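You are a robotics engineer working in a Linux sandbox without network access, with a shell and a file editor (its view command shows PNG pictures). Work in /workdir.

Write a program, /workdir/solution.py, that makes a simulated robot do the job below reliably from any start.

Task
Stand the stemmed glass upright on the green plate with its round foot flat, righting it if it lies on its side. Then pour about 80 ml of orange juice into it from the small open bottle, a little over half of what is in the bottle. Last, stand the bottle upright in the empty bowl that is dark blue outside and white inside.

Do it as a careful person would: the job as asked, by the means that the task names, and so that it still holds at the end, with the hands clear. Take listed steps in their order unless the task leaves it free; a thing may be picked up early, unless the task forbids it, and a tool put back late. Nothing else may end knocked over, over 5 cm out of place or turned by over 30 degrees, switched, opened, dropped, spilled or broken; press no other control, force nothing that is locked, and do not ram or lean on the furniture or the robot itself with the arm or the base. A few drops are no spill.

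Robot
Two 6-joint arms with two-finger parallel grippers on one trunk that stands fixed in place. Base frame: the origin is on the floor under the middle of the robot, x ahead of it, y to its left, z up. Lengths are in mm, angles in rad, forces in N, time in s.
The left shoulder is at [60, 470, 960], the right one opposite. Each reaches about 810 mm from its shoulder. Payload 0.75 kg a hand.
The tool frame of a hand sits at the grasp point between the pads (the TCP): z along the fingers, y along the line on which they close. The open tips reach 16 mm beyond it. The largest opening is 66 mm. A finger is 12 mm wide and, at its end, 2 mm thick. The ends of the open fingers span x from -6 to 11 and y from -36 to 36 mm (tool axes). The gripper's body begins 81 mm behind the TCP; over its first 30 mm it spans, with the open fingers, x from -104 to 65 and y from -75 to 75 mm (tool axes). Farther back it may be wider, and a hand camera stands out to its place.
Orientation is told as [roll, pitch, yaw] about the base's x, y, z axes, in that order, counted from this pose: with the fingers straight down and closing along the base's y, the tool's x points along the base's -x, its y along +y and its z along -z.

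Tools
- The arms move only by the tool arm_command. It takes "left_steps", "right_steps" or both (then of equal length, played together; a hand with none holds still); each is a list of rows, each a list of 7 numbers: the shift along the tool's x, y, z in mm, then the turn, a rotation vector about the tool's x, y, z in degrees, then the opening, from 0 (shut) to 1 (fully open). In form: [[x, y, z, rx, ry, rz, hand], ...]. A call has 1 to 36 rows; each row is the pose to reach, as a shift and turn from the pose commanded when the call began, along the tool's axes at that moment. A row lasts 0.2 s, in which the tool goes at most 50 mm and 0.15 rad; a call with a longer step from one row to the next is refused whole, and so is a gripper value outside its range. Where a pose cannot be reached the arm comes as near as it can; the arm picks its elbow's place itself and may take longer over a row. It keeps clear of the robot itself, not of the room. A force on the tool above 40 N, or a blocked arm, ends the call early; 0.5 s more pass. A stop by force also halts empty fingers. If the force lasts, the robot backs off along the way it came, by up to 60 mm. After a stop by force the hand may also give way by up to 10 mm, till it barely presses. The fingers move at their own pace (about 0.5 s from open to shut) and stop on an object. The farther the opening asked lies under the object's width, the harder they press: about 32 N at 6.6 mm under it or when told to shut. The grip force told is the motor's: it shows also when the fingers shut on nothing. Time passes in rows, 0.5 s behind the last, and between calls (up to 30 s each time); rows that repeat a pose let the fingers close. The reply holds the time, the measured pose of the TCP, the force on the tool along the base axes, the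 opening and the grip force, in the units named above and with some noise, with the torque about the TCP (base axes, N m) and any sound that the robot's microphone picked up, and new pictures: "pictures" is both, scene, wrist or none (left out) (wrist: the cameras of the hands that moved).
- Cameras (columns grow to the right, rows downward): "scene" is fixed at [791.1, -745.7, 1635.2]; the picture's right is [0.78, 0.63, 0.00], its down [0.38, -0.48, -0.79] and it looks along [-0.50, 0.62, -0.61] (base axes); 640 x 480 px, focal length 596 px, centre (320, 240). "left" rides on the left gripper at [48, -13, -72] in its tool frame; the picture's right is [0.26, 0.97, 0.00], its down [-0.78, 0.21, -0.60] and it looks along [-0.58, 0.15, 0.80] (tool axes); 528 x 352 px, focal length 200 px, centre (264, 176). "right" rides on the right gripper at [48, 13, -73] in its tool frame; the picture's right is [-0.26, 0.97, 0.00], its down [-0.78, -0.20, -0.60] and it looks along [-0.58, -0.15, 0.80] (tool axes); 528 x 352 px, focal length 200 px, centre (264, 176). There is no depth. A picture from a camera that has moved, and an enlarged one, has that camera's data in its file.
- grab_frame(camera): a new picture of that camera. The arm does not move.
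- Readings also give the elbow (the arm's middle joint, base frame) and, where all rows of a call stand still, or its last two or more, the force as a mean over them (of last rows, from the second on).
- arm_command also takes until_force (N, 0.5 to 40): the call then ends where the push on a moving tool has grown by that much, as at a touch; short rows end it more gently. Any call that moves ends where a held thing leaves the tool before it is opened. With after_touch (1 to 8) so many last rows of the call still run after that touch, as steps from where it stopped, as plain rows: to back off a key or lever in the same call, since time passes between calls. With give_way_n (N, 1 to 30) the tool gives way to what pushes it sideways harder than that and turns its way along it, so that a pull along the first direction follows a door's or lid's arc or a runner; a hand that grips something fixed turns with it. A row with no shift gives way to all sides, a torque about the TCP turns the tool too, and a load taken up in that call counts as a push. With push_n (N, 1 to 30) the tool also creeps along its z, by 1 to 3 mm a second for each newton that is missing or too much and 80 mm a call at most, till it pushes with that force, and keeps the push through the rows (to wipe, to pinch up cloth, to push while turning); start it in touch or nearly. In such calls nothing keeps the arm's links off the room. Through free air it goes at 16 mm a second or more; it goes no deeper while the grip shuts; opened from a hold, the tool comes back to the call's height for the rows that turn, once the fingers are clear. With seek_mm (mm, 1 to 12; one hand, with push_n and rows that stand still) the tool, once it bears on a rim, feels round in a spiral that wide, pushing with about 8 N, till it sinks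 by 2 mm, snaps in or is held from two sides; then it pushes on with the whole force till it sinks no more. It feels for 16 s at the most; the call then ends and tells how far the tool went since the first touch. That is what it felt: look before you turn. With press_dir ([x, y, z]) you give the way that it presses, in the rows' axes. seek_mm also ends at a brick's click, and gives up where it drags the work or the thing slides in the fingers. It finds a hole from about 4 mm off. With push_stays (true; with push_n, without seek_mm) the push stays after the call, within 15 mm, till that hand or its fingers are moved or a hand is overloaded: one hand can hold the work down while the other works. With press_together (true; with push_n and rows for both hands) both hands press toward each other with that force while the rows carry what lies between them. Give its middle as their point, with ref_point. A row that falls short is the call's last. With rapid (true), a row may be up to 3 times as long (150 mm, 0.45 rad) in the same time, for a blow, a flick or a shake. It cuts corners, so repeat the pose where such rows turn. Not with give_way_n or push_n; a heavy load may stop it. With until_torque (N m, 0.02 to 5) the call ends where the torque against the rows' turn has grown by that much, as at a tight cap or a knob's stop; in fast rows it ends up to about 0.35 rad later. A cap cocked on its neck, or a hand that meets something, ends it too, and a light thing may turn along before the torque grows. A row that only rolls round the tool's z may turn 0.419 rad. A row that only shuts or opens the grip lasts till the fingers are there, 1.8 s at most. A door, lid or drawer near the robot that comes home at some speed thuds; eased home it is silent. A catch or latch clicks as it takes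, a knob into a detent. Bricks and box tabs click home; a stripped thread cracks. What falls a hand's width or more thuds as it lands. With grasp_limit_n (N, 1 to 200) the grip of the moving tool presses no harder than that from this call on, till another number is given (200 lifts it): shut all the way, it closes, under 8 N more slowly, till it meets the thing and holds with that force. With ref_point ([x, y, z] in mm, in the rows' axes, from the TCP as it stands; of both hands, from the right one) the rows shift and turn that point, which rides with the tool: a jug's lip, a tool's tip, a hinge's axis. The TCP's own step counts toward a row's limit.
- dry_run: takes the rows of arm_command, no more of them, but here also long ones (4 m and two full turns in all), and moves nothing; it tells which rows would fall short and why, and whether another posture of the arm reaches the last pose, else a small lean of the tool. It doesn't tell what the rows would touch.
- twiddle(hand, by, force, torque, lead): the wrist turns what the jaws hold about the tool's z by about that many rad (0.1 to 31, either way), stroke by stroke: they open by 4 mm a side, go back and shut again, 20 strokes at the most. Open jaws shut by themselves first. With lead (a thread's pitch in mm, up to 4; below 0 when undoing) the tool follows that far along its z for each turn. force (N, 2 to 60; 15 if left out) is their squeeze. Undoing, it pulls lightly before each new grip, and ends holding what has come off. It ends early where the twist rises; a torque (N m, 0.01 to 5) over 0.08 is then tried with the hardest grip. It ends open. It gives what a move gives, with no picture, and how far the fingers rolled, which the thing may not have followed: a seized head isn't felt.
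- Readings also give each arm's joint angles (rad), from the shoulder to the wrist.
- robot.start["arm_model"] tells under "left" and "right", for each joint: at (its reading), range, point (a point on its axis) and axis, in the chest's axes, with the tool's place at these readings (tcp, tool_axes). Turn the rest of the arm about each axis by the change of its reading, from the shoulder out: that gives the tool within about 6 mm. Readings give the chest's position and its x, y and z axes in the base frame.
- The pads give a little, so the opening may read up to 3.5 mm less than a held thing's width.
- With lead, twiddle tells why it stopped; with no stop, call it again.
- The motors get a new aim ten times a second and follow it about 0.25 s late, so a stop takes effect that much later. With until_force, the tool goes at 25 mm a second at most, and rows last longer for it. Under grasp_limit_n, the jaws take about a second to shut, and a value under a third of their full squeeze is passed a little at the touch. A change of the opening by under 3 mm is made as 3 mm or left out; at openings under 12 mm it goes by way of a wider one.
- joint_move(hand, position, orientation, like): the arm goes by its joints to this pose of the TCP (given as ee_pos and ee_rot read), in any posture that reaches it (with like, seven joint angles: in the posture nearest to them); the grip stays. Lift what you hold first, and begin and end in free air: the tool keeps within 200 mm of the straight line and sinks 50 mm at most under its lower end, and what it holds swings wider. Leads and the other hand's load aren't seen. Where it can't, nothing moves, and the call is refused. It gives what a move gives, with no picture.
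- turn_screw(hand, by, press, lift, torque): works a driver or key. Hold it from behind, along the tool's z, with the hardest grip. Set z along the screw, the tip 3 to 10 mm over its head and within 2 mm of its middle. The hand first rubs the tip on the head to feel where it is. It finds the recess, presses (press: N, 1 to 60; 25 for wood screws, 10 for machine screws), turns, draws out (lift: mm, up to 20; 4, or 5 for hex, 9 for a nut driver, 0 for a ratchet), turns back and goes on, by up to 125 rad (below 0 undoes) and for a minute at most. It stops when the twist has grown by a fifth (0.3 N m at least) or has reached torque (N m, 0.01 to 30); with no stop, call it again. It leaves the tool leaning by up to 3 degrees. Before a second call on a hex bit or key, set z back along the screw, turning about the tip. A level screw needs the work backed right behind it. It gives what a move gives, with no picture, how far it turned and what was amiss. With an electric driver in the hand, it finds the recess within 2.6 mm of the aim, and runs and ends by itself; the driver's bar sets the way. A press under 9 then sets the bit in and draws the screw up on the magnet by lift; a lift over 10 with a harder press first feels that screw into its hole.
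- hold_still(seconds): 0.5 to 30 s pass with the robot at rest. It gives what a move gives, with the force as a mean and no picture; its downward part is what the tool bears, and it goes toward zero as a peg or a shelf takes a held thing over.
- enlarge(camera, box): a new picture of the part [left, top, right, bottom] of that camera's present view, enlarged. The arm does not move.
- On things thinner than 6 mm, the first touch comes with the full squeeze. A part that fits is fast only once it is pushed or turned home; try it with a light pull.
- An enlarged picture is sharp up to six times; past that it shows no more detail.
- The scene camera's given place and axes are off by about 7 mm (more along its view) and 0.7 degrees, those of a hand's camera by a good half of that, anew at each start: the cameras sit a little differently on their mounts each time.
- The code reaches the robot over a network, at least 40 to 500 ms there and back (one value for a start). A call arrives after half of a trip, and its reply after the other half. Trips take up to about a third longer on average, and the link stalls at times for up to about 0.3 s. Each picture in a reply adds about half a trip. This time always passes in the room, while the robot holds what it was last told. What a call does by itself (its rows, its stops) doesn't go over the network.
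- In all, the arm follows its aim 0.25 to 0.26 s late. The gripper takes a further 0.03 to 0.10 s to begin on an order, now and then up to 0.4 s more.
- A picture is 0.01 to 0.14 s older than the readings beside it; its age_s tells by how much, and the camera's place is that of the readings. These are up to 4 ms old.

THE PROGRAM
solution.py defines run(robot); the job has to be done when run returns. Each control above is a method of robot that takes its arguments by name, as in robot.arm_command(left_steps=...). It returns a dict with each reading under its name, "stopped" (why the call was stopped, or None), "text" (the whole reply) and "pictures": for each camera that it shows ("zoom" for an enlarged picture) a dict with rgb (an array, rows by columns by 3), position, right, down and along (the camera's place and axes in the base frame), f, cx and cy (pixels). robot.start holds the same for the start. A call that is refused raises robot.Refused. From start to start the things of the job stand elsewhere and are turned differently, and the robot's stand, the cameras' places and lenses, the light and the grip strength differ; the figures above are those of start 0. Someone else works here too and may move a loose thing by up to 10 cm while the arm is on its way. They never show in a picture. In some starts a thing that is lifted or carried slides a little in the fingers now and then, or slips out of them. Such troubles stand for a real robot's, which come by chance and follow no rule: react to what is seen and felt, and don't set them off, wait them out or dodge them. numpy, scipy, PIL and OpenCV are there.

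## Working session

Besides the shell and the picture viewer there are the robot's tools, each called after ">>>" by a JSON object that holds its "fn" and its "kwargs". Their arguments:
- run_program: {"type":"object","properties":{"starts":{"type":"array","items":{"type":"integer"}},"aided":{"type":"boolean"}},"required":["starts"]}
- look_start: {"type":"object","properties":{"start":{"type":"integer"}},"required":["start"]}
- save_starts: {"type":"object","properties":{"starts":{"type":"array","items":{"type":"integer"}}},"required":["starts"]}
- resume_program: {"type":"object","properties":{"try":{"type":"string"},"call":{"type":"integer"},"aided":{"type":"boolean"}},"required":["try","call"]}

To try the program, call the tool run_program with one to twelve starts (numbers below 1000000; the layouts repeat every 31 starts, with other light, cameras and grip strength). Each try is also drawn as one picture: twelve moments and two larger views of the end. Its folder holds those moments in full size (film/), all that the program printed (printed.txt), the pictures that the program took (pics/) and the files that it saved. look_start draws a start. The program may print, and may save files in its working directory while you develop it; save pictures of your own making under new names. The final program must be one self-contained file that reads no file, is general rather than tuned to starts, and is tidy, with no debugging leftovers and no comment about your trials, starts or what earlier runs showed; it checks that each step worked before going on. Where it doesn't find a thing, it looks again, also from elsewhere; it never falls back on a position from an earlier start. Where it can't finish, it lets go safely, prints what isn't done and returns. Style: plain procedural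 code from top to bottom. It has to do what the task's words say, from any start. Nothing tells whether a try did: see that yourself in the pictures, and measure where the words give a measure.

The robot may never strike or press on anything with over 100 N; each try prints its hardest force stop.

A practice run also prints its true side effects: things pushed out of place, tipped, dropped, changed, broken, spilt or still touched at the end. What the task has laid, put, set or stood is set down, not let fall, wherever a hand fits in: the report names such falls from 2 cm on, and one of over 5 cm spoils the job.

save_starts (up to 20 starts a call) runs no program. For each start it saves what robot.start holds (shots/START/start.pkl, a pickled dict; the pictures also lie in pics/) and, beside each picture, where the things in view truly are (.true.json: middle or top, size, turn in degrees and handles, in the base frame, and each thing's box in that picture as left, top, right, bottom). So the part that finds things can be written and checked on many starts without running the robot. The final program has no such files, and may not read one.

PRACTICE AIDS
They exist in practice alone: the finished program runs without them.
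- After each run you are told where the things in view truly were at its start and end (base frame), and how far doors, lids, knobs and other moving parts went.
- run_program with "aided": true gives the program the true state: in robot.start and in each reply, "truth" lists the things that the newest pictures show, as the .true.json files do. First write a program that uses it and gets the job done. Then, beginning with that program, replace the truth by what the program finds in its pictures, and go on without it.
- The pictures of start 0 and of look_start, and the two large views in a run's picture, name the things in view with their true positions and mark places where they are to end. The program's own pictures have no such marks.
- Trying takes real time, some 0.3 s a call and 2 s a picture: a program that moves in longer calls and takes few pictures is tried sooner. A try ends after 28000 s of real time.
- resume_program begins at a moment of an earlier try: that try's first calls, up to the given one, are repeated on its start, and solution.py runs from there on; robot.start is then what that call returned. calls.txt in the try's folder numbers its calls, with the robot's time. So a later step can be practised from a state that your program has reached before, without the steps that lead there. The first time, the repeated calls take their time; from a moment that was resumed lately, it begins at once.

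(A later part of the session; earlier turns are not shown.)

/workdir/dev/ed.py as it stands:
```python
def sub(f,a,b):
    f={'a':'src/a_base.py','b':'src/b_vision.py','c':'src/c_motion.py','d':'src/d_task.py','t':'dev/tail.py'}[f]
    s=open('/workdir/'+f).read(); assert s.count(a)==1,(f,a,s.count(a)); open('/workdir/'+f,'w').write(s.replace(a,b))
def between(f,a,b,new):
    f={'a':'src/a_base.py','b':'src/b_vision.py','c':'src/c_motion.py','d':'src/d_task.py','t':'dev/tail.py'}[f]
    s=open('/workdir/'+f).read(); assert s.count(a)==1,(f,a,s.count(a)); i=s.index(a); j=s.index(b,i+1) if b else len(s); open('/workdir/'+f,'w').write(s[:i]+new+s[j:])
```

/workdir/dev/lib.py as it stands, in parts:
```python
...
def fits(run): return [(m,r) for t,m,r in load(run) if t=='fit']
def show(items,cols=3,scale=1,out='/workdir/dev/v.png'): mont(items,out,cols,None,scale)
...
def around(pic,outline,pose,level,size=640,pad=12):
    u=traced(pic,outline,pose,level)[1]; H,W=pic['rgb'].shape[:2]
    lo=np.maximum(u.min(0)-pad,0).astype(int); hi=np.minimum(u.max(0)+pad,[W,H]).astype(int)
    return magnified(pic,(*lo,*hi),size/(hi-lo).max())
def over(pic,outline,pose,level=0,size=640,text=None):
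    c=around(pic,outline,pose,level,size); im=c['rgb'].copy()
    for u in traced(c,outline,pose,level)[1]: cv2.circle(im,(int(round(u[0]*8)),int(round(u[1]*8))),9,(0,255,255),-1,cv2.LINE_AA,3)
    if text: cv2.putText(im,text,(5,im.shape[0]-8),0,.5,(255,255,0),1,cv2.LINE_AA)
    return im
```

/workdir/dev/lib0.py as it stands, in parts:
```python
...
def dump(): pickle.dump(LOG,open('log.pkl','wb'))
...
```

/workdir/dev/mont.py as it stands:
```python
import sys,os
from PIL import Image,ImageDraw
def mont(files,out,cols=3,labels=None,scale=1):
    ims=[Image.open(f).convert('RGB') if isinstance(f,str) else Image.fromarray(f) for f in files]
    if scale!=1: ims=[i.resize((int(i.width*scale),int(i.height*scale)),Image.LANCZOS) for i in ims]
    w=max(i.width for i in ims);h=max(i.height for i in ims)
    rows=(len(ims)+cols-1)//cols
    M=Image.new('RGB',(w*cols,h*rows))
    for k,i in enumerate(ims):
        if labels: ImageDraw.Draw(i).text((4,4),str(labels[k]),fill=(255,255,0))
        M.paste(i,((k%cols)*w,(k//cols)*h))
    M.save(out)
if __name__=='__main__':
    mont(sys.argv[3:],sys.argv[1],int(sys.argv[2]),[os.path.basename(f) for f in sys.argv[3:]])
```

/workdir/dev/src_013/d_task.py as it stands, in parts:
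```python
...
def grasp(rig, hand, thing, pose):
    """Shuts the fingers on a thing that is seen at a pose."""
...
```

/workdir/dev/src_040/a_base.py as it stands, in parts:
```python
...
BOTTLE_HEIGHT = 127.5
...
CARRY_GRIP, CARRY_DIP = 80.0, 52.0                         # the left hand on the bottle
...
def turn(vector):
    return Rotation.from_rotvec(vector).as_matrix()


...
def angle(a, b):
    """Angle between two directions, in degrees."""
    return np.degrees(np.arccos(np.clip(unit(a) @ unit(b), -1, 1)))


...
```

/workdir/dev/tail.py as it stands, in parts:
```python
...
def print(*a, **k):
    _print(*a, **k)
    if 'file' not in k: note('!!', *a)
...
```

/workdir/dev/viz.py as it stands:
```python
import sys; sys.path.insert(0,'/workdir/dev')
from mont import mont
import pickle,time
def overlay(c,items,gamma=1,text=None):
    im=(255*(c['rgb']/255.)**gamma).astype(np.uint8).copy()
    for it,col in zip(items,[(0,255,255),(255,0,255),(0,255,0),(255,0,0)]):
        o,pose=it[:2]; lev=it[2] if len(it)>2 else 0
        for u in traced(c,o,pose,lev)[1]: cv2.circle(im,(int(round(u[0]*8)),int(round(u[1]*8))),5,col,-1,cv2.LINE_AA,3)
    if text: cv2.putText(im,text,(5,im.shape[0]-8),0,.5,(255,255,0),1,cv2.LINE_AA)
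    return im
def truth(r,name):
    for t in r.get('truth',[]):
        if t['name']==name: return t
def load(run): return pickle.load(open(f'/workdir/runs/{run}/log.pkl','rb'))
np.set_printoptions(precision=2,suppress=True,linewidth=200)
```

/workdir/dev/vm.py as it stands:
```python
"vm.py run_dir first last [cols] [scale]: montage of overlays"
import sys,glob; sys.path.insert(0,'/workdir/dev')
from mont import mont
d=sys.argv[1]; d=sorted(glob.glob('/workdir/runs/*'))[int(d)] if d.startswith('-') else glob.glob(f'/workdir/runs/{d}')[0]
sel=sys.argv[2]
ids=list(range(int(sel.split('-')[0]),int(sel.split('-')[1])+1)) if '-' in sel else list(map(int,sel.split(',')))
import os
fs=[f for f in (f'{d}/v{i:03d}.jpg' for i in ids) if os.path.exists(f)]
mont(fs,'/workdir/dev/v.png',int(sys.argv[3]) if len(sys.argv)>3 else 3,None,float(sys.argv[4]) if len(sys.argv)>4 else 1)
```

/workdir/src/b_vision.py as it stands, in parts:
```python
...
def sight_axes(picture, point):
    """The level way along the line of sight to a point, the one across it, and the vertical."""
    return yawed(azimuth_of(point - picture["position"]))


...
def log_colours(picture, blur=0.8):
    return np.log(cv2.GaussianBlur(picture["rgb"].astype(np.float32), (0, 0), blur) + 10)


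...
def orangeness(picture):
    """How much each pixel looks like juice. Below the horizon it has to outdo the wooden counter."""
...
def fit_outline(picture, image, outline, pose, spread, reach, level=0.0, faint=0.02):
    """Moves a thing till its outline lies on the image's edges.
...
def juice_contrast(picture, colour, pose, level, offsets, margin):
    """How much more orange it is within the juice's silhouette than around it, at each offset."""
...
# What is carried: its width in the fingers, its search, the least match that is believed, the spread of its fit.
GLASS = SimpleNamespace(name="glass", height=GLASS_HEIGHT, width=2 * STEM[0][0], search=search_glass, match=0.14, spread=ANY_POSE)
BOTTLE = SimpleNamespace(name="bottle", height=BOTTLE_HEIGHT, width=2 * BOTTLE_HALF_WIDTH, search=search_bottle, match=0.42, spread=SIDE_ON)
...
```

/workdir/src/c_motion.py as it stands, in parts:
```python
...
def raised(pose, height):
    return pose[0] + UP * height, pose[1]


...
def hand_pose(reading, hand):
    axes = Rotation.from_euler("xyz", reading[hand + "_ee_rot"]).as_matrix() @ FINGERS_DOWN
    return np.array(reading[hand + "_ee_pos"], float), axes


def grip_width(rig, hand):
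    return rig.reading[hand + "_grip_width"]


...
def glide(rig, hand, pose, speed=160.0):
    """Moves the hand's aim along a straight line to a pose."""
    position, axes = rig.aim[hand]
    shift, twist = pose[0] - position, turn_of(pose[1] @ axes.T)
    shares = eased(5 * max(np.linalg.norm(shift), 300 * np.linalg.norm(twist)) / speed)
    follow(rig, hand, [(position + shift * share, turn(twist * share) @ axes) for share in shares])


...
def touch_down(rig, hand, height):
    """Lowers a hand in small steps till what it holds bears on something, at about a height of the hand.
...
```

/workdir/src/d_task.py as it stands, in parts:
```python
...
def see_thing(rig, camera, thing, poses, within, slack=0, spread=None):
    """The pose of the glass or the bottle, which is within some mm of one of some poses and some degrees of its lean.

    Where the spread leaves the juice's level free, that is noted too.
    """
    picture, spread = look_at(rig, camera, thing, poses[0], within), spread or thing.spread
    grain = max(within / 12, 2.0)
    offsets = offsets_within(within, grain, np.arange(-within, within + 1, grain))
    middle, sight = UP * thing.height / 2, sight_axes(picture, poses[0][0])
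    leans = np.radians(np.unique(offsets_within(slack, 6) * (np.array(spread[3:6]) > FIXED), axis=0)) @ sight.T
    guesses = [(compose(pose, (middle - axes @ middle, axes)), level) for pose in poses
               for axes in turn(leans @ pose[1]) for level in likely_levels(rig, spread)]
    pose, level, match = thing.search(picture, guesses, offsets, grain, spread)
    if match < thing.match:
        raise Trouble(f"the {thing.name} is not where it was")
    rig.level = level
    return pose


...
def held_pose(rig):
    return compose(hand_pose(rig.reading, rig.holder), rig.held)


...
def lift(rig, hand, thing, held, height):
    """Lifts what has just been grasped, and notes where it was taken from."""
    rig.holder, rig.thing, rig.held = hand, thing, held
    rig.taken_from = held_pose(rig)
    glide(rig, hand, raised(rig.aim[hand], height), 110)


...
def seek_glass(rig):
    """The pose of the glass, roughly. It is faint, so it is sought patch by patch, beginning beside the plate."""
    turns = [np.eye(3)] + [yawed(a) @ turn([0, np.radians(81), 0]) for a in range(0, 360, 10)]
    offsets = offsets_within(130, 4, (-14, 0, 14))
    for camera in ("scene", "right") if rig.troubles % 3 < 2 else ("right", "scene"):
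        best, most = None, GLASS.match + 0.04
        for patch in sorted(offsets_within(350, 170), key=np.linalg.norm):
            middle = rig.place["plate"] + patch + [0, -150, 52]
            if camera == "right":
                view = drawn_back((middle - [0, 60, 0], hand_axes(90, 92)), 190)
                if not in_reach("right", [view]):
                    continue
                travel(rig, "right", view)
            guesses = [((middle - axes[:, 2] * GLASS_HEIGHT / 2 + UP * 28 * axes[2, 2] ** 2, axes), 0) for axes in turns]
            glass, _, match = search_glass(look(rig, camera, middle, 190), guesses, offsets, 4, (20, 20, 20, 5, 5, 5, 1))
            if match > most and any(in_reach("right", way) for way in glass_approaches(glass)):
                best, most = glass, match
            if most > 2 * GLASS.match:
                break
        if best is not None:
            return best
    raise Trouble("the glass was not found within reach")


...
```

View /workdir/runs/044_start73651/film.png

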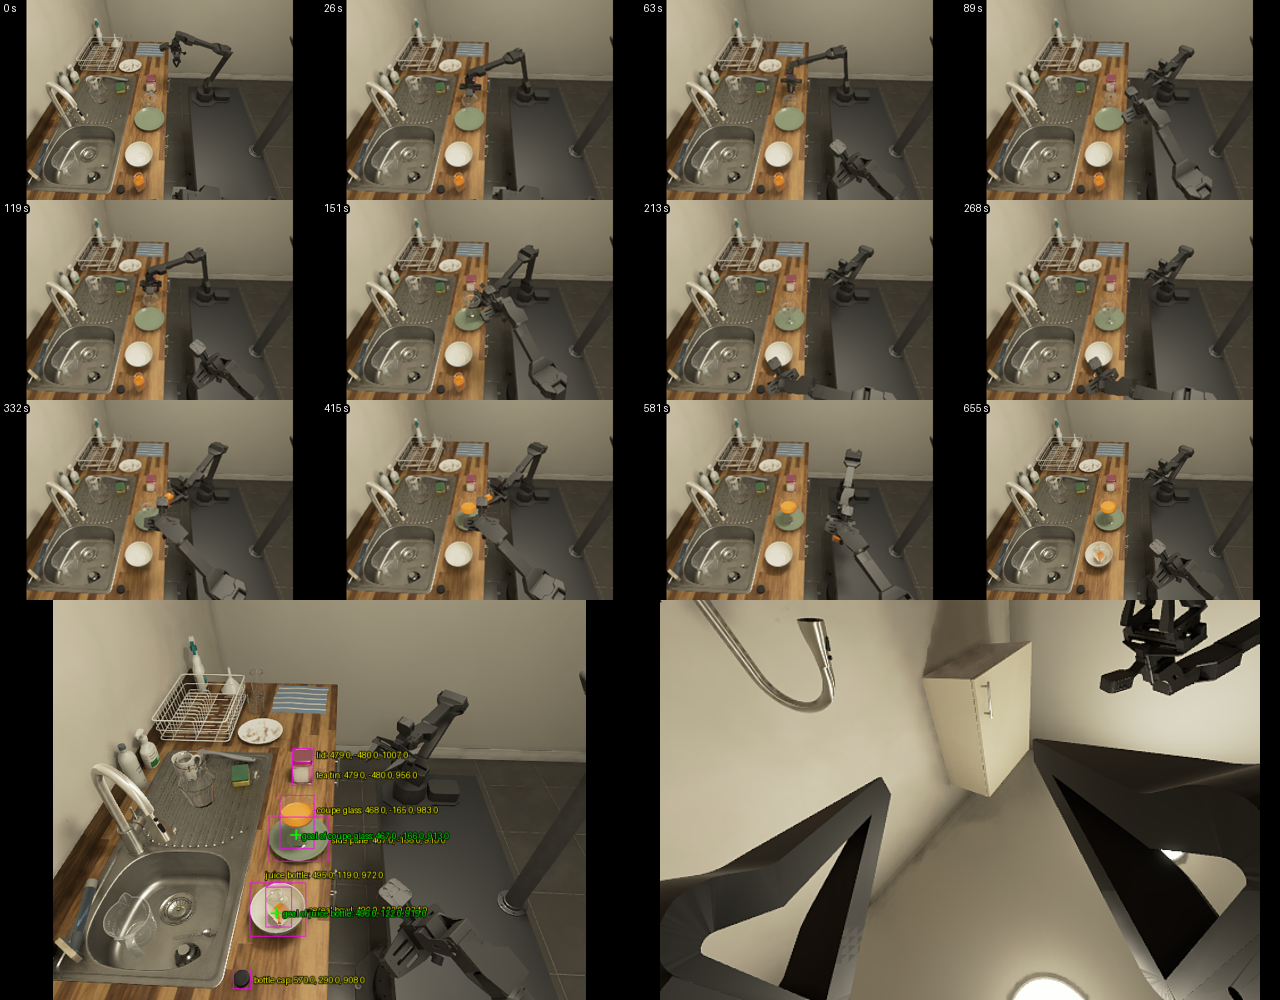

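```bash
cd /workdir && grep -H "left the tool\|thud\|slipped" runs/*/dbg.txt | grep -v '!!' | sed -E 's/ q4,5 [-0-9.]+ [-0-9.]+//; s/err (\[[^]]*\]) \[[^]]*\]/e \1/; s/runs.//; s/.dbg.txt//; s/the commanded pose is now the measured one//g' | cut -c1-330; python - <<'E'
import pickle
L=[e for e in pickle.load(open('/workdir/runs/044_start73651/log.pkl','rb')) if e[0]!='fit']
for i in (111,112,113):
    r=L[i][2]; print(i,L[i][0],r['time'],r['left_ee_pos'],r['left_grip_width'],[l for l in r['text'].split('\n') if not l.startswith(('left_','right_','time','chest'))])
print([round(x[0],1) for x in L[111][1]['left_steps']],[round(x[2],1) for x in L[111][1]['left_steps']])
E
```

```text
013_start1:#100 118.3 seek_glass<pick_glass r at [ 362.6 -470.9 1123.4] e [-1.2  1.8 -3.5] F [-12.   1. -11.] w 66.0 0.1  heard: crash, thud
013_start2:#248 422.1 set_grip<grasp l at [ 335.4   83.3 1119.3] e [-0.3 -0.9 -7. ] F [ 2. -2.  4.] w 0.0 23.6 stopped in row 4 (left hand): the held thing left the tool;  stops so far: 2, the hardest at 40 N | stopped in row 4 (left hand): the held thing left the tool; 
026_start10:#206 422.1 withdraw<hand_back r at [ 371.8   93.6 1041.7] e [  2.7   1.7 -38. ] F [-1.  1. -1.] w 65.9 0.0 stopped in row 2 (left hand): the held thing left the tool;  heard: thud | stopped in row 2 (left hand): the held thing left the tool; 
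026_start5:#70 99.8 hand_over<serve_juice l at [ 332.6   98.3 1115.7] e [  1.6  -0.9 -12.4] F [-1.  2. -3.] w 0.0 23.3 stopped (left hand): the held thing left the tool;  heard: thud, thud | stopped (left hand): the held thing left the tool; 
037_start24:#100 171.0 withdraw<pass_bottle l at [ 202.2   60.3 1118.4] e [  2.1  -0.8 -19.1] F [ -5.   8. -17.] w 49.9 0.1  heard: thud, thud
044_start73651:#111 218.2 lift<pick_bottle l at [ 480.2  265.9 1060.9] e [  2.1  -1.2 -81. ] F [-0. -0. -1.] w 31.0 22.7 stopped in row 8 (left hand): the held thing left the tool;  stopped in row 8 (left hand): the held thing left the tool; 
044_start73651:#113 222.2 glide_in_reach<recover l at [ 483.1  264.8 1116.5] e [  2.9  -1.1 -33.5] F [-2.  0. -2.] w 0.0 13.4 stopped in row 5 (left hand): the held thing left the tool;  stopped in row 5 (left hand): the held thing left the tool; 
111 lift<pick_bottle 218.2 [480.2, 265.9, 1060.9] 31.0 ["left joints allow a turn about the tool's z of: [2.269, -3.665]", 'stopped in row 8 (left hand): the held thing left the tool; the commanded pose is now the measured one']
112 recover 220.0 [480.1, 266.0, 1060.7] 31.0 []
113 glide_in_reach<recover 222.2 [483.1, 264.8, 1116.5] 0.0 ["left joints allow a turn about the tool's z of: [2.269, -3.665]", 'stopped in row 5 (left hand): the held thing left the tool; the commanded pose is now the measured one']
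[-1.5, -5.9, -12.9, -22.1, -32.7, -44.2, -55.6, -66.2, -75.4, -82.4, -86.8, -88.3, -88.3] [-2.3, -8.9, -19.5, -33.3, -49.4, -66.7, -83.9, -100.0, -113.8, -124.4, -131.1, -133.4, -133.4]
```

```bash
cd /workdir && python - <<'E'
exec(open('/workdir/dev/ed.py').read())
between('d','def lift(rig, hand','def withdraw','''def lift(rig, hand, thing, held, height):
    """Lifts what has just been grasped, and notes where it was taken from. If it slides or snags, it is set down again."""
    rig.holder, rig.thing, rig.held = hand, thing, held
    rig.taken_from, grasp = held_pose(rig), hand_pose(rig.reading, hand)
    try:
        glide(rig, hand, raised(rig.aim[hand], height), 110)
    except Trouble:
        if grip_width(rig, hand) > 2.5:
            neck = grasp[0][2] + BOTTLE_HEIGHT - CARRY_GRIP
            glide(rig, hand, raised(rig.aim[hand], min(neck - rig.aim[hand][0][2], 0)), 60)
            touch_down(rig, hand, neck)
            rig.holder = None
        raise


''')
E
f() { cut -c1-200 | sed -E 's/ q4,5 [-0-9.]+ [-0-9.]+//; s/err (\[[^]]*\]) \[[^]]*\]/e \1/; s/ yaw.* m / m /'; }
grep -vE "^#" runs/044_start962905/dbg.txt | f | head -16; echo;  grep -E "search|!!|HELD|touch|POURED|SLIDE True" runs/044_start592048/dbg.txt | grep -v "note_slide\|measure_juice\|check_glass" | f | cut -c1-150 | head -70
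```

```text
   v1 seek_dish<stand_glass dish plate [ 504.1 -201.2  903.2] tilt 0.9 az 69 m 0.00 (0.3s) 
   v2 seek_glass<pick_glass search glass [ 493.6 -435.5  945.8] tilt 76.8 az 89 m 0.31 (3.0s) 
   v3 pick_glass<stand_glass search glass [ 500.7 -420.8  936.9] tilt 75.4 az 88 m 0.42 (1.2s) 
   v4 take<pick_glass search glass [ 496.7 -422.2  934.3] tilt 73.6 az 87 m 0.29 (0.6s) 
   v5 take<pick_glass search glass [ 500.5 -423.6  933.9] tilt 73.6 az 88 m 0.29 (0.8s) 
   v6 stand_glass dish plate [ 537.4 -187.7  907.1] tilt 7.1 az -161 m 0.00 (0.1s) 
   v7 stand_glass search glass [ 564.4 -192.3  959.8] tilt 8.5 az 97 m 0.22 (3.5s) 
   HELD glass tcp in thing [ 0.   0.  64.1] dip 14.6 lean 0.0
   v8 steer<stand_in dish plate [ 537.2 -187.2  900.1] tilt 0.4 az -76 m 0.00 (0.7s) 
   v9 steer<stand_in search glass [ 562.1 -186.2  967.1] tilt 3.1 az 137 m 0.20 (1.2s) 
   v10 steer<stand_in dish plate [ 537.6 -187.6  900. ] tilt 0.3 az 146 m 0.00 (0.7s) 
   v11 steer<stand_in search glass [ 533.8 -185.9  938.8] tilt 3.1 az 5 m 0.17 (1.2s) 
   v12 steer<stand_in dish plate [ 537.  -187.5  901.5] tilt 0.8 az 56 m 0.00 (0.6s) 
   v13 steer<stand_in search glass [ 539.2 -189.8  910.3] tilt 1.3 az -161 m 0.12 (1.4s) 
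!! While standing the glass on the plate: the glass is not where it was.
   v14 seek_dish<stand_glass dish plate [ 504.  -201.   902.6] tilt 0.5 az 87 m 0.00 (0.4s) 

   v2 seek_glass<pick_glass search glass [ 532.4 -460.5  940.7] tilt 75.9 az 90 m 0.42 (2.2s) 
   v3 pick_glass<stand_glass search glass [ 525.2 -456.2  927.5] tilt 69.6 az 86 m 0.42 (1.2s) 
   v4 take<pick_glass search glass [ 527.2 -463.3  933.9] tilt 71.3 az 85 m 0.32 (0.8s) 
   v5 take<pick_glass search glass [ 527.8 -468.3  927. ] tilt 68.9 az 85 m 0.26 (0.8s) 
   v7 stand_glass search glass [ 513.9 -263.3  975.2] tilt 33.2 az 36 m 0.23 (3.5s) 
#30 69.1 touch_down<touch_down r at [ 533.7 -407.8  988.3] e [-0.3  0.2 -3.3] F [3. 2. 6.] w 6.7 21.8  
#31 70.5 touch_down<touch_down r at [ 533.9 -407.9  985.4] e [-0.1  0.1 -3.2] F [4. 1. 6.] w 6.7 20.9  
#32 71.8 touch_down<touch_down r at [ 534.1 -407.8  983.5] e [ 0.1  0.2 -2.1] F [ 3. -0.  7.] w 6.7 21.2  
#33 73.2 touch_down<touch_down r at [ 533.3 -408.3  980.1] e [-0.7 -0.3 -2.5] F [4. 2. 7.] w 6.7 21.0  
#34 74.5 touch_down<touch_down r at [ 533.2 -408.7  977.3] e [-0.8 -0.7 -2.3] F [4. 1. 7.] w 6.7 21.5  
#35 75.8 touch_down<touch_down r at [ 533.6 -408.9  975.3] e [-0.4 -0.9 -1.3] F [ 4. -0.  6.] w 6.7 20.7  
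#36 77.2 touch_down<touch_down r at [ 532.7 -408.8  971.6] e [-1.3 -0.8 -2. ] F [ 1. -0.  6.] w 6.7 21.1  
#37 78.5 touch_down<touch_down r at [ 533.2 -409.3  970.2] e [-0.8 -1.3 -0.4] F [3. 1. 6.] w 6.7 21.3  
#38 79.8 touch_down<touch_down r at [ 533.7 -409.9  967.8] e [-0.3 -1.9  0.2] F [ 3. -1.  8.] w 6.7 20.8  
#39 81.2 touch_down<touch_down r at [ 533.8 -410.6  965. ] e [-0.2 -2.6  0.4] F [ 5. -2.  9.] w 6.7 20.9  
#40 82.5 touch_down<touch_down r at [ 534.3 -411.4  963. ] e [ 0.3 -3.4  1.4] F [ 3. -2.  9.] w 6.7 20.9  
#41 83.8 touch_down<touch_down r at [ 534.  -411.2  960.7] e [-0.  -3.2  2.1] F [ 6. -1. 13.] w 6.7 21.4  
#42 85.2 touch_down<touch_down r at [ 534.5 -410.3  959.2] e [ 0.5 -2.3  3.6] F [ 7. -2. 13.] w 6.5 20.6  
#43 86.6 touch_down<touch_down r at [ 534.6 -409.8  958. ] e [ 0.6 -1.8  5.4] F [ 4. -1. 13.] w 6.5 20.9  
#44 87.9 touch_down<touch_down r at [ 534.9 -409.1  956.8] e [ 0.9 -1.1  7.2] F [ 3. -2. 14.] w 6.5 21.1  
#45 89.2 touch_down<touch_down r at [ 536.4 -409.3  956.3] e [ 2.4 -1.3  9.7] F [ 5. -1. 18.] w 6.5 21.0  
   touch 6.5 aim [-2.4  1.3 -9.7]
!! While standing the glass on the plate: the glass has pivoted too far in the fingers.
   v10 glass_on_plate<stand_glass search glass [ 531.7 -249.9  922.6] tilt 1.9 az -167 m -0.13 (0.8s) 
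   v11 seek_glass<pick_glass search glass [ 530.9 -461.2  940.6] tilt 76.2 az 91 m 0.43 (2.6s) 
   v12 pick_glass<stand_glass search glass [ 523.4 -457.1  927.3] tilt 69.9 az 87 m 0.43 (1.3s) 
   v13 take<pick_glass search glass [ 525.3 -464.1  933.9] tilt 71.2 az 86 m 0.29 (0.7s) 
   v14 take<pick_glass search glass [ 526.  -469.5  927. ] tilt 68.8 az 86 m 0.21 (0.8s) 
   v15 take<pick_glass search glass [ 526.8 -468.5  935.5] tilt 71.5 az 86 m 0.26 (0.8s) 
   v17 stand_glass search glass [ 528.6 -253.9  966.5] tilt 11.5 az 60 m 0.22 (3.5s) 
   HELD glass tcp in thing [ 0.  0. 64.] dip 8.6 lean 2.4
   v19 steer<stand_in search glass [ 532.  -248.2  977.7] tilt 7.4 az 100 m 0.28 (1.1s) 
   v21 steer<stand_in search glass [ 547.  -248.4  934.5] tilt 2.9 az -7 m 0.33 (1.3s) 
   v23 steer<stand_in search glass [ 546.8 -250.4  915. ] tilt 2.8 az 15 m 0.27 (1.2s) 
#99 201.6 touch_down<touch_down r at [ 567.3 -266.5  978.7] e [-2.   1.5 -6.6] F [-0.  0.  5.] w 6.5 20.7  
#100 202.9 touch_down<touch_down r at [ 567.7 -266.6  976.9] e [-1.6  1.4 -5.4] F [3. 3. 5.] w 6.5 20.9  
#101 204.2 touch_down<touch_down r at [ 567.9 -266.7  976.5] e [-1.4  1.3 -2.8] F [-2. -0.  6.] w 6.5 21.3  
#102 205.6 touch_down<touch_down r at [ 568.5 -266.9  975.3] e [-0.8  1.1 -1. ] F [-3. -0.  8.] w 6.5 21.1  
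   touch 0.4 aim [ 0.8 -1.1  1. ]
   v25 glass_on_plate<stand_glass search glass [ 553.5 -255.4  906.1] tilt 0.7 az 23 m 0.38 (0.7s) 
   v26 seek_bottle<pick_bottle search bottle [492.  268.1 895.8] tilt 1.0 az 53 m 0.66 (1.1s) 
   v27 pick_bottle<serve_juice search bottle [498.  259.8 913. ] tilt 4.2 az 150 m 0.73 (1.2s) 
   v28 take<take_bottle search bottle [498.9 260.3 909.6] tilt 4.2 az 148 m 0.67 (0.7s) 
   v29 take<take_bottle search bottle [500.8 261.9 906.9] tilt 4.1 az 153 m 0.71 (0.6s) 
   v30 pass_bottle<serve_juice search bottle [ 240.3   57.7 1016.6] tilt 8.4 az -37 m 0.97 (0.5s) 
   v31 take<take_bottle search bottle [ 236.5   55.4 1020.2] tilt 8.4 az -32 m 0.98 (0.4s) 
   v32 take<take_bottle search bottle [ 234.    57.9 1023.8] tilt 8.1 az -34 m 1.00 (0.3s) 
   v37 steer<pour search bottle [ 428.4 -205.6 1109.4] tilt 4.0 az 157 m 0.86 (1.7s) 
   v39 steer<pour search bottle [ 439.9 -215.1 1063.8] tilt 0.7 az -72 m 0.72 (2.2s) 
   POURED 0.0 level 71.2 full 0.0 tcp in thing [ 0.8  0.  32.4] dip 2.4
   POURED 1.9 level 70.2 full 71.2 tcp in thing [ 0.8  0.  32.4] dip 2.4
   SLIDE True tcp in thing [ 0.8  0.  32.4] dip 2.4 -> seen [ 3.6  0.2 34.5] dip 6.8
   v49 steer<pour search bottle [ 442.6 -215.3 1046.6] tilt 2.8 az -59 m 0.69 (2.4s) 
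   v51 steer<pour search bottle [ 449.2 -205.5 1067.1] tilt 5.3 az -151 m 0.73 (2.0s) 
   POURED 0.8 level 70.8 full 71.2 tcp in thing [ 3.6  0.  34.5] dip 6.8
   POURED 4.6 level 68.8 full 71.2 tcp in thing [ 3.6  0.  34.5] dip 6.8
   POURED 56.8 level 41.6 full 71.2 tcp in thing [ 3.6  0.  34.5] dip 6.8
   POURED 71.8 level 33.8 full 71.2 tcp in thing [ 3.6  0.  34.5] dip 6.8
   POURED 77.6 level 30.8 full 71.2 tcp in thing [ 3.6  0.  34.5] dip 6.8
   SLIDE True tcp in thing [ 3.6  0.  34.5] dip 6.8 -> seen [ 0.3  0.6 42.6] dip 17.4
   v76 steer<pour search bottle [ 459.9 -196.2 1049.1] tilt 12.5 az -152 m 0.73 (2.1s) 
   v78 steer<pour search bottle [ 467.6 -213.6 1056.6] tilt 17.0 az -145 m 0.71 (2.3s) 
   POURED 75.3 level 32.0 full 71.2 tcp in thing [ 0.3  0.  42.6] dip 17.4
   POURED 84.1 level 27.4 full 71.2 tcp in thing [ 0.3  0.  42.6] dip 17.4
   v91 pass_bottle<stand_bottle search bottle [ 182.    45.5 1043.4] tilt 3.6 az 146 m 0.77 (0.7s) 
   v92 take<take_bottle search bottle [ 185.6   54.  1052.2] tilt 6.4 az 158 m 0.68 (0.5s) 
   v93 take<take_bottle search bottle [ 186.4   57.1 1053.6] tilt 8.9 az 166 m 0.59 (0.4s) 
   HELD bottle tcp in thing [-0.   0.  81.6] dip 51.4 lean 0.0
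   v95 steer<stand_in search bottle [521.7 109.4 992.9] tilt 4.7 az 130 m 0.75 (0.7s) 
   v97 steer<stand_in search bottle [519.5 100.6 986.9] tilt 0.5 az 167 m 0.73 (0.6s) 
```

```bash
cd /workdir && python dev/vm.py 044_start962905 7,9,11,13 4 0.6; grep -vE "^#" runs/044_start962905/dbg.txt | cut -c1-200 | sed -E 's/ yaw.* m / m /' | sed -n 17,32p; grep -hE "steer<stand_in search glass|glass_on_plate.* search glass|stand_glass search glass" runs/04[2-4]*/dbg.txt | sed -E 's/^ +v[0-9]+ ([a-z_]+).* m (-?[0-9.]+) .*/\1 \2/' | python -c "
import sys,collections,numpy as np
d=collections.defaultdict(list)
for l in sys.stdin: a,b=l.split(); d[a].append(float(b))
for k,v in d.items(): print(k,len(v),np.sort(v)[:12],np.median(v))"
```

```text
   v15 stand_glass dish plate [ 547.9 -181.1  908.6] tilt 6.7 az -160 m 0.00 (0.2s) 
   v16 stand_glass search glass [ 576.7 -172.1  981.6] tilt 3.7 az 63 m 0.19 (3.0s) 
   HELD glass tcp in thing [-0.   0.  64.1] dip 13.3 lean 0.0
   v17 steer<stand_in dish plate [ 548.4 -181.2  900.2] tilt 0.3 az -50 m 0.00 (0.5s) 
   v18 steer<stand_in search glass [ 583.7 -168.8  970.7] tilt 1.8 az 126 m 0.18 (0.9s) 
   v19 steer<stand_in dish plate [ 548.5 -181.   900.1] tilt 0.3 az 170 m 0.00 (0.5s) 
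   v20 steer<stand_in search glass [ 548.5 -181.3  934.6] tilt 0.6 az 1 m 0.18 (0.9s) 
   v21 steer<stand_in dish plate [ 548.3 -180.9  899.7] tilt 0.1 az 85 m 0.00 (0.5s) 
   v22 steer<stand_in search glass [ 549.8 -182.1  913.7] tilt 0.7 az -143 m 0.18 (1.4s) 
   touch 0.4 aim [-0.9  1.  -0.3]
   v23 glass_on_plate<stand_glass dish plate [ 548.2 -181.5  900.6] tilt 0.1 az 102 m 0.00 (0.6s) 
   v24 glass_on_plate<stand_glass search glass [ 551.  -183.4  905.6] tilt 0.5 az 98 m 0.27 (0.9s) 
   v25 seek_bottle<pick_bottle search bottle [500.1 306.3 900.8] tilt 0.1 az 162 m 0.83 (1.3s) 
   v26 pick_bottle<serve_juice search bottle [510.5 336.3 901.3] tilt 7.5 az -120 m 0.65 (1.3s) 
   v27 take<take_bottle search bottle [509.5 330.  903.7] tilt 8.6 az -121 m 0.60 (0.8s) 
   v28 take<take_bottle search bottle [509.2 320.7 900.8] tilt 6.9 az -124 m 0.68 (0.7s) 
pick_glass 36 [0.23 0.29 0.3  0.3  0.31 0.32 0.32 0.32 0.32 0.33 0.33 0.35] 0.375
stand_glass 37 [0.18 0.18 0.19 0.19 0.21 0.21 0.21 0.22 0.22 0.22 0.22 0.23] 0.25
steer 113 [0.12 0.16 0.17 0.17 0.17 0.18 0.18 0.18 0.18 0.19 0.19 0.19] 0.25
glass_on_plate 237 [-0.14 -0.13 -0.11  0.18  0.18  0.19  0.19  0.19  0.2   0.2   0.21  0.21] 0.33
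```

View /workdir/dev/v.png

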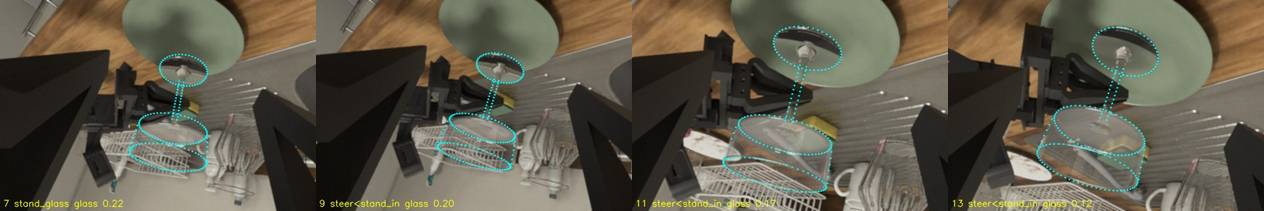

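```bash
cd /workdir && grep -hE " search (bottle|glass)" runs/04[2-4]*/dbg.txt | sed -E 's/^ +v[0-9]+ ([a-z_<]+) search ([a-z]+).* m (-?[0-9.]+) .*/\1:\2 \3/' | python -c "
import sys,collections,numpy as np
d=collections.defaultdict(list)
for l in sys.stdin: a,b=l.split(); d[a].append(float(b))
for k,v in d.items(): print(k,len(v),np.sort(v)[:7],np.median(v))"
python - <<'E'
exec(open('/workdir/dev/ed.py').read())
sub('b','search=search_glass, match=0.14','search=search_glass, match=0.09')
sub('d','''    if match < thing.match:
''','''    if match < thing.match + within / 1500:
''')
sub('d','''    Where the spread leaves the juice's level free, that is noted too.
''','''    The wider the search, the better the match has to be. Where the spread leaves the juice's level
    free, that is noted too.
''')
sub('d','None, GLASS.match + 0.04','None, 2 * GLASS.match')
sub('d','if most > 2 * GLASS.match:','if most > 3 * GLASS.match:')
E
```

```text
seek_glass<pick_glass:glass 100 [-0.11 -0.1  -0.09 -0.08 -0.06 -0.05 -0.05] 0.19
pick_glass<stand_glass:glass 36 [0.23 0.29 0.3  0.3  0.31 0.32 0.32] 0.375
take<pick_glass:glass 75 [0.21 0.24 0.25 0.25 0.25 0.26 0.26] 0.33
stand_glass:glass 37 [0.18 0.18 0.19 0.19 0.21 0.21 0.21] 0.25
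steer<stand_in:glass 113 [0.12 0.16 0.17 0.17 0.17 0.18 0.18] 0.25
glass_on_plate<stand_glass:glass 36 [-0.14 -0.13 -0.11  0.23  0.25  0.25  0.26] 0.335
seek_bottle<pick_bottle:bottle 42 [0.15 0.2  0.22 0.26 0.29 0.3  0.34] 0.68
pick_bottle<serve_juice:bottle 34 [0.58 0.65 0.65 0.65 0.65 0.66 0.67] 0.705
take<take_bottle:bottle 213 [0.44 0.5  0.52 0.52 0.54 0.54 0.54] 0.76
pass_bottle<serve_juice:bottle 33 [0.78 0.78 0.84 0.87 0.9  0.9  0.92] 1.02
note_slide<note_slide:bottle 255 [0.67 0.68 0.69 0.69 0.69 0.7  0.7 ] 0.93
glass_on_plate<check_glass:glass 201 [0.18 0.18 0.19 0.19 0.19 0.2  0.2 ] 0.33
steer<pour:bottle 110 [0.62 0.63 0.64 0.64 0.65 0.65 0.66] 0.73
measure_juice<measure_juice:bottle 378 [0.59 0.59 0.6  0.6  0.61 0.61 0.62] 0.71
pass_bottle<stand_bottle:bottle 33 [0.53 0.62 0.62 0.69 0.71 0.72 0.73] 0.78
steer<stand_in:bottle 134 [0.53 0.54 0.55 0.57 0.59 0.6  0.6 ] 0.765
bottle_in_bowl<stand_bottle:bottle 33 [0.46 0.5  0.5  0.53 0.53 0.54 0.54] 0.62
```

```bash
cd /workdir && grep -E "take<take_bottle search bottle.* m 0\.(4|5[0-2])" runs/04[2-4]*/dbg.txt | cut -c6-170; grep -E "seek_bottle" runs/04[2-4]*/dbg.txt | grep -E "m 0\.[0-5]" | cut -c6-170
```

```text
042_start259535/dbg.txt:   v68 take<take_bottle search bottle [ 198.2   52.8 1042.5] tilt 3.2 az 145 yaw 74.4 level 29.4 m 0.50 (0.4s) 
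042_start364259/dbg.txt:   v19 take<take_bottle search bottle [343.6 221.3 895.2] tilt 12.7 az -65 yaw 14.4 level 70.6 m 0.52 (0.6s) 
043_start582926/dbg.txt:   v84 take<take_bottle search bottle [ 169.1   74.9 1034. ] tilt 5.8 az 26 yaw 83.5 level 27.6 m 0.52 (0.7s) 
043_start582926/dbg.txt:   v85 take<take_bottle search bottle [ 168.9   74.9 1034.2] tilt 6.3 az 23 yaw 83.3 level 27.6 m 0.44 (0.6s) 
042_start753554/dbg.txt:   v16 seek_bottle<pick_bottle search bottle [440.4 314.4 887.9] tilt 2.6 az 158 yaw 63.5 level 70.9 m 0.58 (1.0s) 
042_start854878/dbg.txt:   v16 seek_bottle<pick_bottle search bottle [350.6 152.6 924.2] tilt 1.8 az -145 yaw 29.4 level 67.8 m 0.34 (1.0s) 
042_start854878/dbg.txt:   v17 seek_bottle<pick_bottle search bottle [380.8 108.6 849.4] tilt 2.3 az -152 yaw 6.6 level 65.0 m 0.37 (1.1s) 
042_start854878/dbg.txt:   v18 seek_bottle<pick_bottle search bottle [ 318.2 -198.3  887. ] tilt 2.7 az -163 yaw 85.8 level 62.9 m 0.15 (1.0s) 
042_start854878/dbg.txt:   v19 seek_bottle<pick_bottle search bottle [726.4 296.6 914.3] tilt 4.3 az 64 yaw 88.4 level 50.0 m 0.22 (1.0s) 
042_start854878/dbg.txt:   v20 seek_bottle<pick_bottle search bottle [362.2 157.3 900.4] tilt 0.6 az 102 yaw 38.4 level 72.0 m 0.29 (0.5s) 
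042_start854878/dbg.txt:   v21 seek_bottle<pick_bottle search bottle [335.7 174.8 892.4] tilt 5.0 az -40 yaw 2.1 level 72.0 m 0.30 (0.5s) 
042_start854878/dbg.txt:   v22 seek_bottle<pick_bottle search bottle [381.2 131.3 865.2] tilt 6.3 az -106 yaw 27.5 level 72.0 m 0.26 (0.6s) 
042_start854878/dbg.txt:   v23 seek_bottle<pick_bottle search bottle [ 307.7 -124.7  916.2] tilt 6.1 az 143 yaw 88.0 level 72.0 m 0.20 (0.6s) 
043_start265804/dbg.txt:   v18 seek_bottle<pick_bottle search bottle [497.9 259.5 896.5] tilt 0.2 az 12 yaw 60.8 level 70.0 m 0.58 (1.1s) 
043_start492752/dbg.txt:   v16 seek_bottle<pick_bottle search bottle [403.4 255.2 889. ] tilt 0.4 az -117 yaw 37.8 level 69.4 m 0.54 (1.0s) 
```

```bash
cd /workdir && grep -E "seek_bottle|pick_bottle|survey|watch" runs/042_start854878/dbg.txt | cut -c1-130 | sed -n 10,18p; python dev/vm.py 042_start854878 16,17,20,21,24,25 3 0.6; cp dev/v.png dev/v1.png; python dev/vm.py 043_start582926 83,84,85 3 0.6; cp dev/v.png dev/v2.png
```

```text
   v23 seek_bottle<pick_bottle search bottle [ 307.7 -124.7  916.2] tilt 6.1 az 143 yaw 88.0 level 72.0 m 0.20 (0.6s) 
#59 87.2 move_joints<watch r at [ 310.1 -313.6 1139.9] err [-2.4  1.5 -5.1] [-0.1  0.6  0.7] F [ -7.  -4. -11.] w 65.8 0.1 q4,5 0.
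   v24 seek_bottle<pick_bottle search bottle [337.5 130.3 878.1] tilt 0.6 az -68 yaw 74.5 level 72.0 m 0.60 (0.6s) 
#64 95.3 move_joints<pick_bottle l at [ 243.4  156.6 1080.2] err [ 0.1  1.8 -1.5] [0.5 0.7 0.1] F [0. 1. 5.] w 65.9 0.0 q4,5 -0.60
   v25 pick_bottle<serve_juice search bottle [346.3 180.3 893.8] tilt 3.0 az -61 yaw 5.0 level 72.0 m 0.83 (0.9s) 
#76 114.9 lift<pick_bottle l at [ 351.9  168.8 1119.4] err [  1.2  -4.7 -19.1] [ 2.3  1.7 -0.1] F [ -2.   3. -11.] w 47.5 27.0 q4,
#99 150.6 move_joints<watch l at [ 341.    96.6 1177.4] err [-1.1  1.2 -7.6] [1.2 0.6 0.4] F [-13.  11. -13.] w 65.9 0.0 q4,5 0.42
#176 304.8 move_joints<watch r at [ 337.3  -86.9 1137.6] err [-1.6 -0.6 -7.4] [-0.6  0.5  0.6] F [ -9. -14. -10.] w 65.9 0.0 q4,5 
```

View /workdir/dev/v1.png

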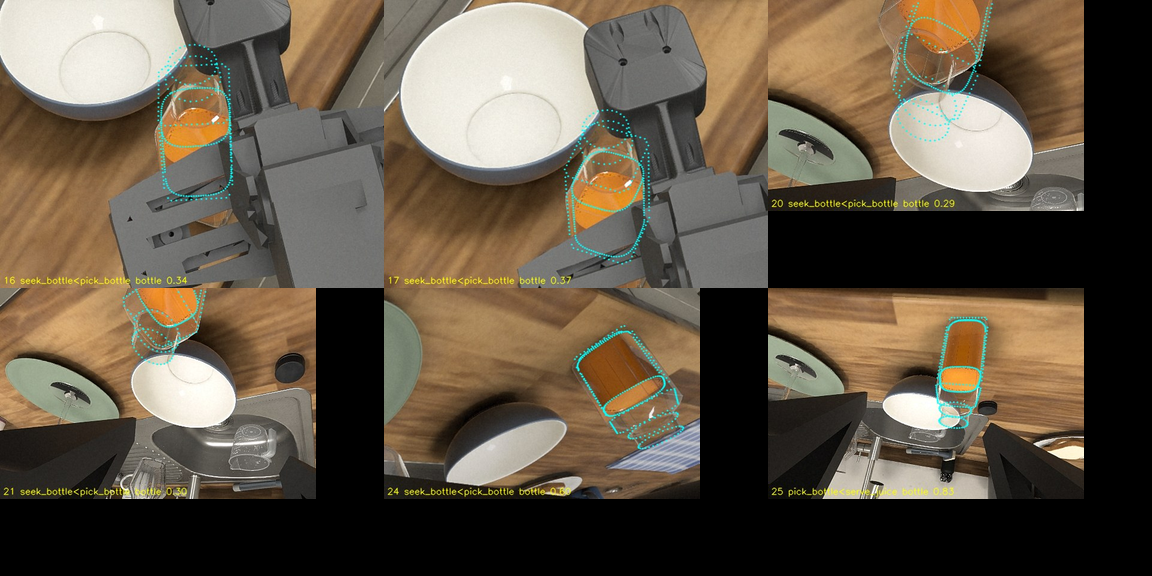

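View /workdir/dev/v2.png

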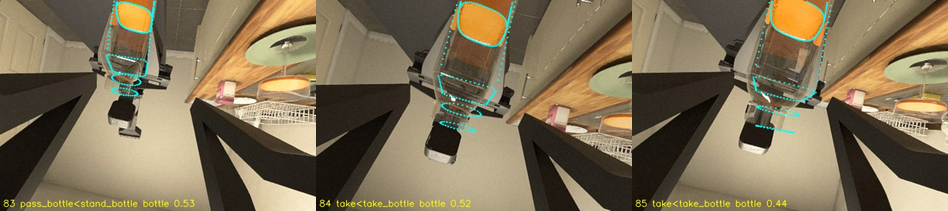

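```bash
cd /workdir && grep -A24 "v82 " runs/043_start582926/dbg.txt | cut -c1-185 | sed -E 's/ q4,5 [-0-9.]+ [-0-9.]+//; s/err (\[[^]]*\]) \[[^]]*\]/e \1/' | head -22; cat > dev/t65.py <<'E'
exec(open('/workdir/dev/lib.py').read())
F={m['v']:(m,r) for m,r in fits('043_start582926')}
ims=[]
for v in (83,85):
    m,r=F[v]; ims+= [around(m['picture'],bottle_outline,r['pose'],r['level'],500,25)['rgb'], over(m['picture'],bottle_outline,r['pose'],r['level'],500)]
show(ims,4,0.75)
E
python dev/t65.py
```

```text
   v82 note_slide<note_slide search bottle [ 202.5   60.  1036.5] tilt 3.3 az -111 yaw 75.1 level 28.5 m 1.10 (0.4s) 
   SLIDE True tcp in thing [ 1.8  0.  40. ] dip 5.1 -> seen [ 2.1  0.6 43.4] dip 9.8
#236 436.8 pass_bottle<stand_bottle r at [ 199.4   63.  1070.4] e [ -1.1   1.  -23. ] F [-2. -3. -8.] w 47.0 31.1  
#237 438.5 move_joints<pass_bottle l at [ 223.3  165.4 1184.5] e [-1.6  2.1 -6.6] F [-9.  6. -8.] w 65.9 0.1  
   v83 pass_bottle<stand_bottle search bottle [ 166.4   73.2 1032.7] tilt 6.5 az 18 yaw 79.9 level 27.6 m 0.53 (0.9s) 
#240 443.9 take<take_bottle l at [ 196.7  139.9 1159.4] e [ 3.9 -2.3 -8.9] F [11. -8.  8.] w 65.9 0.1  
#241 444.9 settle<take l at [ 193.6  142.4 1165. ] e [  4.6  -2.2 -12.2] F [ 4. -5. -2.] w 65.9 0.0  
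   v84 take<take_bottle search bottle [ 169.1   74.9 1034. ] tilt 5.8 az 26 yaw 83.5 level 27.6 m 0.52 (0.7s) 
#244 448.2 take<take_bottle l at [ 183.6  116.  1146.8] e [0.2 1.1 0.3] F [2. 1. 7.] w 65.9 0.0  
   v85 take<take_bottle search bottle [ 168.9   74.9 1034.2] tilt 6.3 az 23 yaw 83.3 level 27.6 m 0.44 (0.6s) 
#247 452.3 settle<take l at [ 178.    79.6 1117.8] e [ 0.7  2.1 -1.4] F [1. 3. 4.] w 65.9 0.1  
#248 453.9 set_grip<set_grip l at [ 176.4   78.4 1117.2] e [-0.9  0.9 -2. ] F [-0.  1.  5.] w 48.3 32.5  
#249 455.4 withdraw<pass_bottle r at [ 201.3   63.8 1076.3] e [  0.8   1.8 -25.1] F [ 2.  2. -7.] w 65.9 0.0  
#250 458.4 glide_in_reach<withdraw r at [ 172.8  -48.  1127.2] e [  2.5   4.4 -12.6] F [ 5. 14. -0.] w 65.9 0.0  
#251 459.9 move_joints<rest r at [ 231.3 -256.6 1165.4] e [ 1.3  3.4 -4.6] F [5. 6. 6.] w 65.9 0.0  
#252 461.8 move_joints<stand_bottle l at [ 556.5   43.3 1084.4] e [ -1.5  -0.7 -12.6] F [-20.  17.  -4.] w 48.3 32.7  
#253 464.1 move_joints<watch r at [ 401.9 -111.8 1138.4] e [-3.   2.2 -6.6] F [-11. -10.  -9.] w 65.9 0.1  
   HELD bottle tcp in thing [-1.2  0.  84.2] dip 40.4 lean 0.0
   v86 steer<stand_in dish bowl [552.8  63.7 888.7] tilt 4.3 az -32 yaw 0.3 level 0.0 m 0.00 (0.7s) 
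   v87 steer<stand_in search bottle [ 544.    47.9 1006.6] tilt 4.3 az -53 yaw 46.3 level 27.6 m 0.79 (1.0s) 
#257 470.4 settle<steer l at [ 566.6   61.1 1041. ] e [  3.4  -3.4 -35. ] F [ 21. -17.   3.] w 48.3 32.9  
#258 471.8 settle<steer l at [ 564.2   64.2 1063.8] e [  4.7  -3.3 -35.1] F [ 16. -13.  -0.] w 48.3 33.4  
```

View /workdir/dev/v.png

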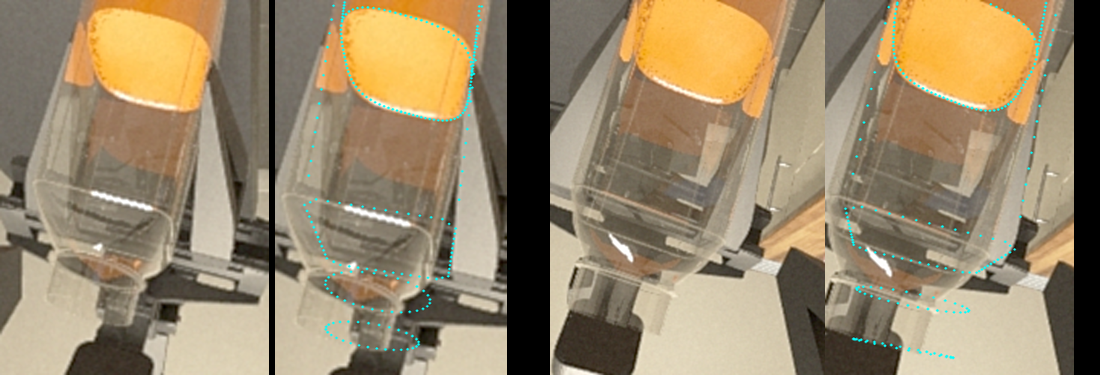

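```bash
cd /workdir && cat > dev/t66.py <<'E'
exec(open('/workdir/dev/lib.py').read())
import os
S=[]
for run in sorted(os.listdir('runs')):
    if int(run[:3])<42: continue
    for m,r in fits(run):
        if m['outline']=='bottle_outline' and m['who'].split('<')[0] in('take','pass_bottle','pick_bottle'): S.append(dict(run=run,v=m['v'],who=m['who'],picture=m['picture'],args=m['args'],**r))
pickle.dump(S,open('dev/takes.pkl','wb')); print(len(S))
E
python dev/t66.py; cat > dev/t67.py <<'E'
exec(open('/workdir/dev/lib.py').read())
from multiprocessing import Pool
S=pickle.load(open('dev/takes.pkl','rb'))
def f(i):
    s=S[i]; pic=s['picture']; pose=s['pose']; image=log_colours(pic); colour=orangeness(pic)
    sight=sight_axes(pic,pose[0]); best=None
    for a in (-10,-5,0,5,10):
      for y in (-8,0,8):
        for h in (s['level'],70):
            R=turn(sight@np.radians([a,0,y])); c=pose[0]+pose[1][:,2]*h
            p=(c+R@(pose[0]-c),R@pose[1])
            p,l,m=fit_outline(pic,image,bottle_outline,p,s['args'][3],3,s['level'],0.03)
            m+=juice_contrast(pic,colour,p,l,np.zeros((1,3)),3)[0]/2
            if best is None or m>best[2]: best=(p,l,m)
    return best
with Pool(2) as P: R=P.map(f,range(len(S)),chunksize=4)
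pickle.dump(R,open('dev/takes_best.pkl','wb'))
for i,(s,(p,l,m)) in enumerate(zip(S,R)):
    h=80 if (s['level']<50 or s['picture']['position'][1]>150) else 34
    d=(p[0]+p[1][:,2]*h-s['pose'][0]-s['pose'][1][:,2]*h)@sight_axes(s['picture'],p[0])
    if abs(d[1])>2 or np.linalg.norm(d)>6: print(i,s['run'],s['v'],s['who'],'m %.2f -> %.2f'%(s['match'],m),d,'lean %.1f'%angle(p[1][:,2],s['pose'][1][:,2]))
E
OMP_NUM_THREADS=1 timeout 570 python dev/t67.py
```

```text
313
7 042_start259535 66 take<take_bottle m 0.65 -> 0.66 [ 1.16  2.84 -0.62] lean 2.0
10 042_start364259 17 pick_bottle<serve_juice m 0.65 -> 0.62 [ 4.93 -0.68 -4.24] lean 2.9
53 042_start751651 78 pass_bottle<stand_bottle m 0.77 -> 0.82 [ 4.44  4.82 -3.59] lean 4.5
90 042_start957423 64 pass_bottle<stand_bottle m 0.62 -> 0.68 [ 1.08  7.59 -0.1 ] lean 6.7
91 042_start957423 65 take<take_bottle m 0.63 -> 0.65 [-0.22  3.35  0.77] lean 3.2
105 043_start265804 22 pass_bottle<serve_juice m 0.84 -> 1.03 [ 2.31 -2.14  0.01] lean 1.9
146 043_start582926 84 take<take_bottle m 0.52 -> 0.54 [ 0.79 -5.03  0.14] lean 5.0
147 043_start582926 85 take<take_bottle m 0.44 -> 0.47 [-0.14 -2.18  0.16] lean 2.4
183 043_start805939 63 take<take_bottle m 0.66 -> 0.68 [-1.58 -2.94  1.38] lean 3.8
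210 044_start329008 62 take<take_bottle m 0.65 -> 0.68 [ 0.34  2.09 -0.19] lean 2.4
229 044_start401130 59 take<take_bottle m 0.60 -> 0.58 [-6.93  8.43  2.55] lean 6.6
235 044_start49128 22 pass_bottle<serve_juice m 0.87 -> 1.00 [ 4.02  2.26 -0.82] lean 5.5
257 044_start592048 91 pass_bottle<stand_bottle m 0.77 -> 0.78 [ 0.53 -6.21 -0.88] lean 6.4
258 044_start592048 92 take<take_bottle m 0.68 -> 0.73 [-1.23 -2.42  0.57] lean 2.6
```

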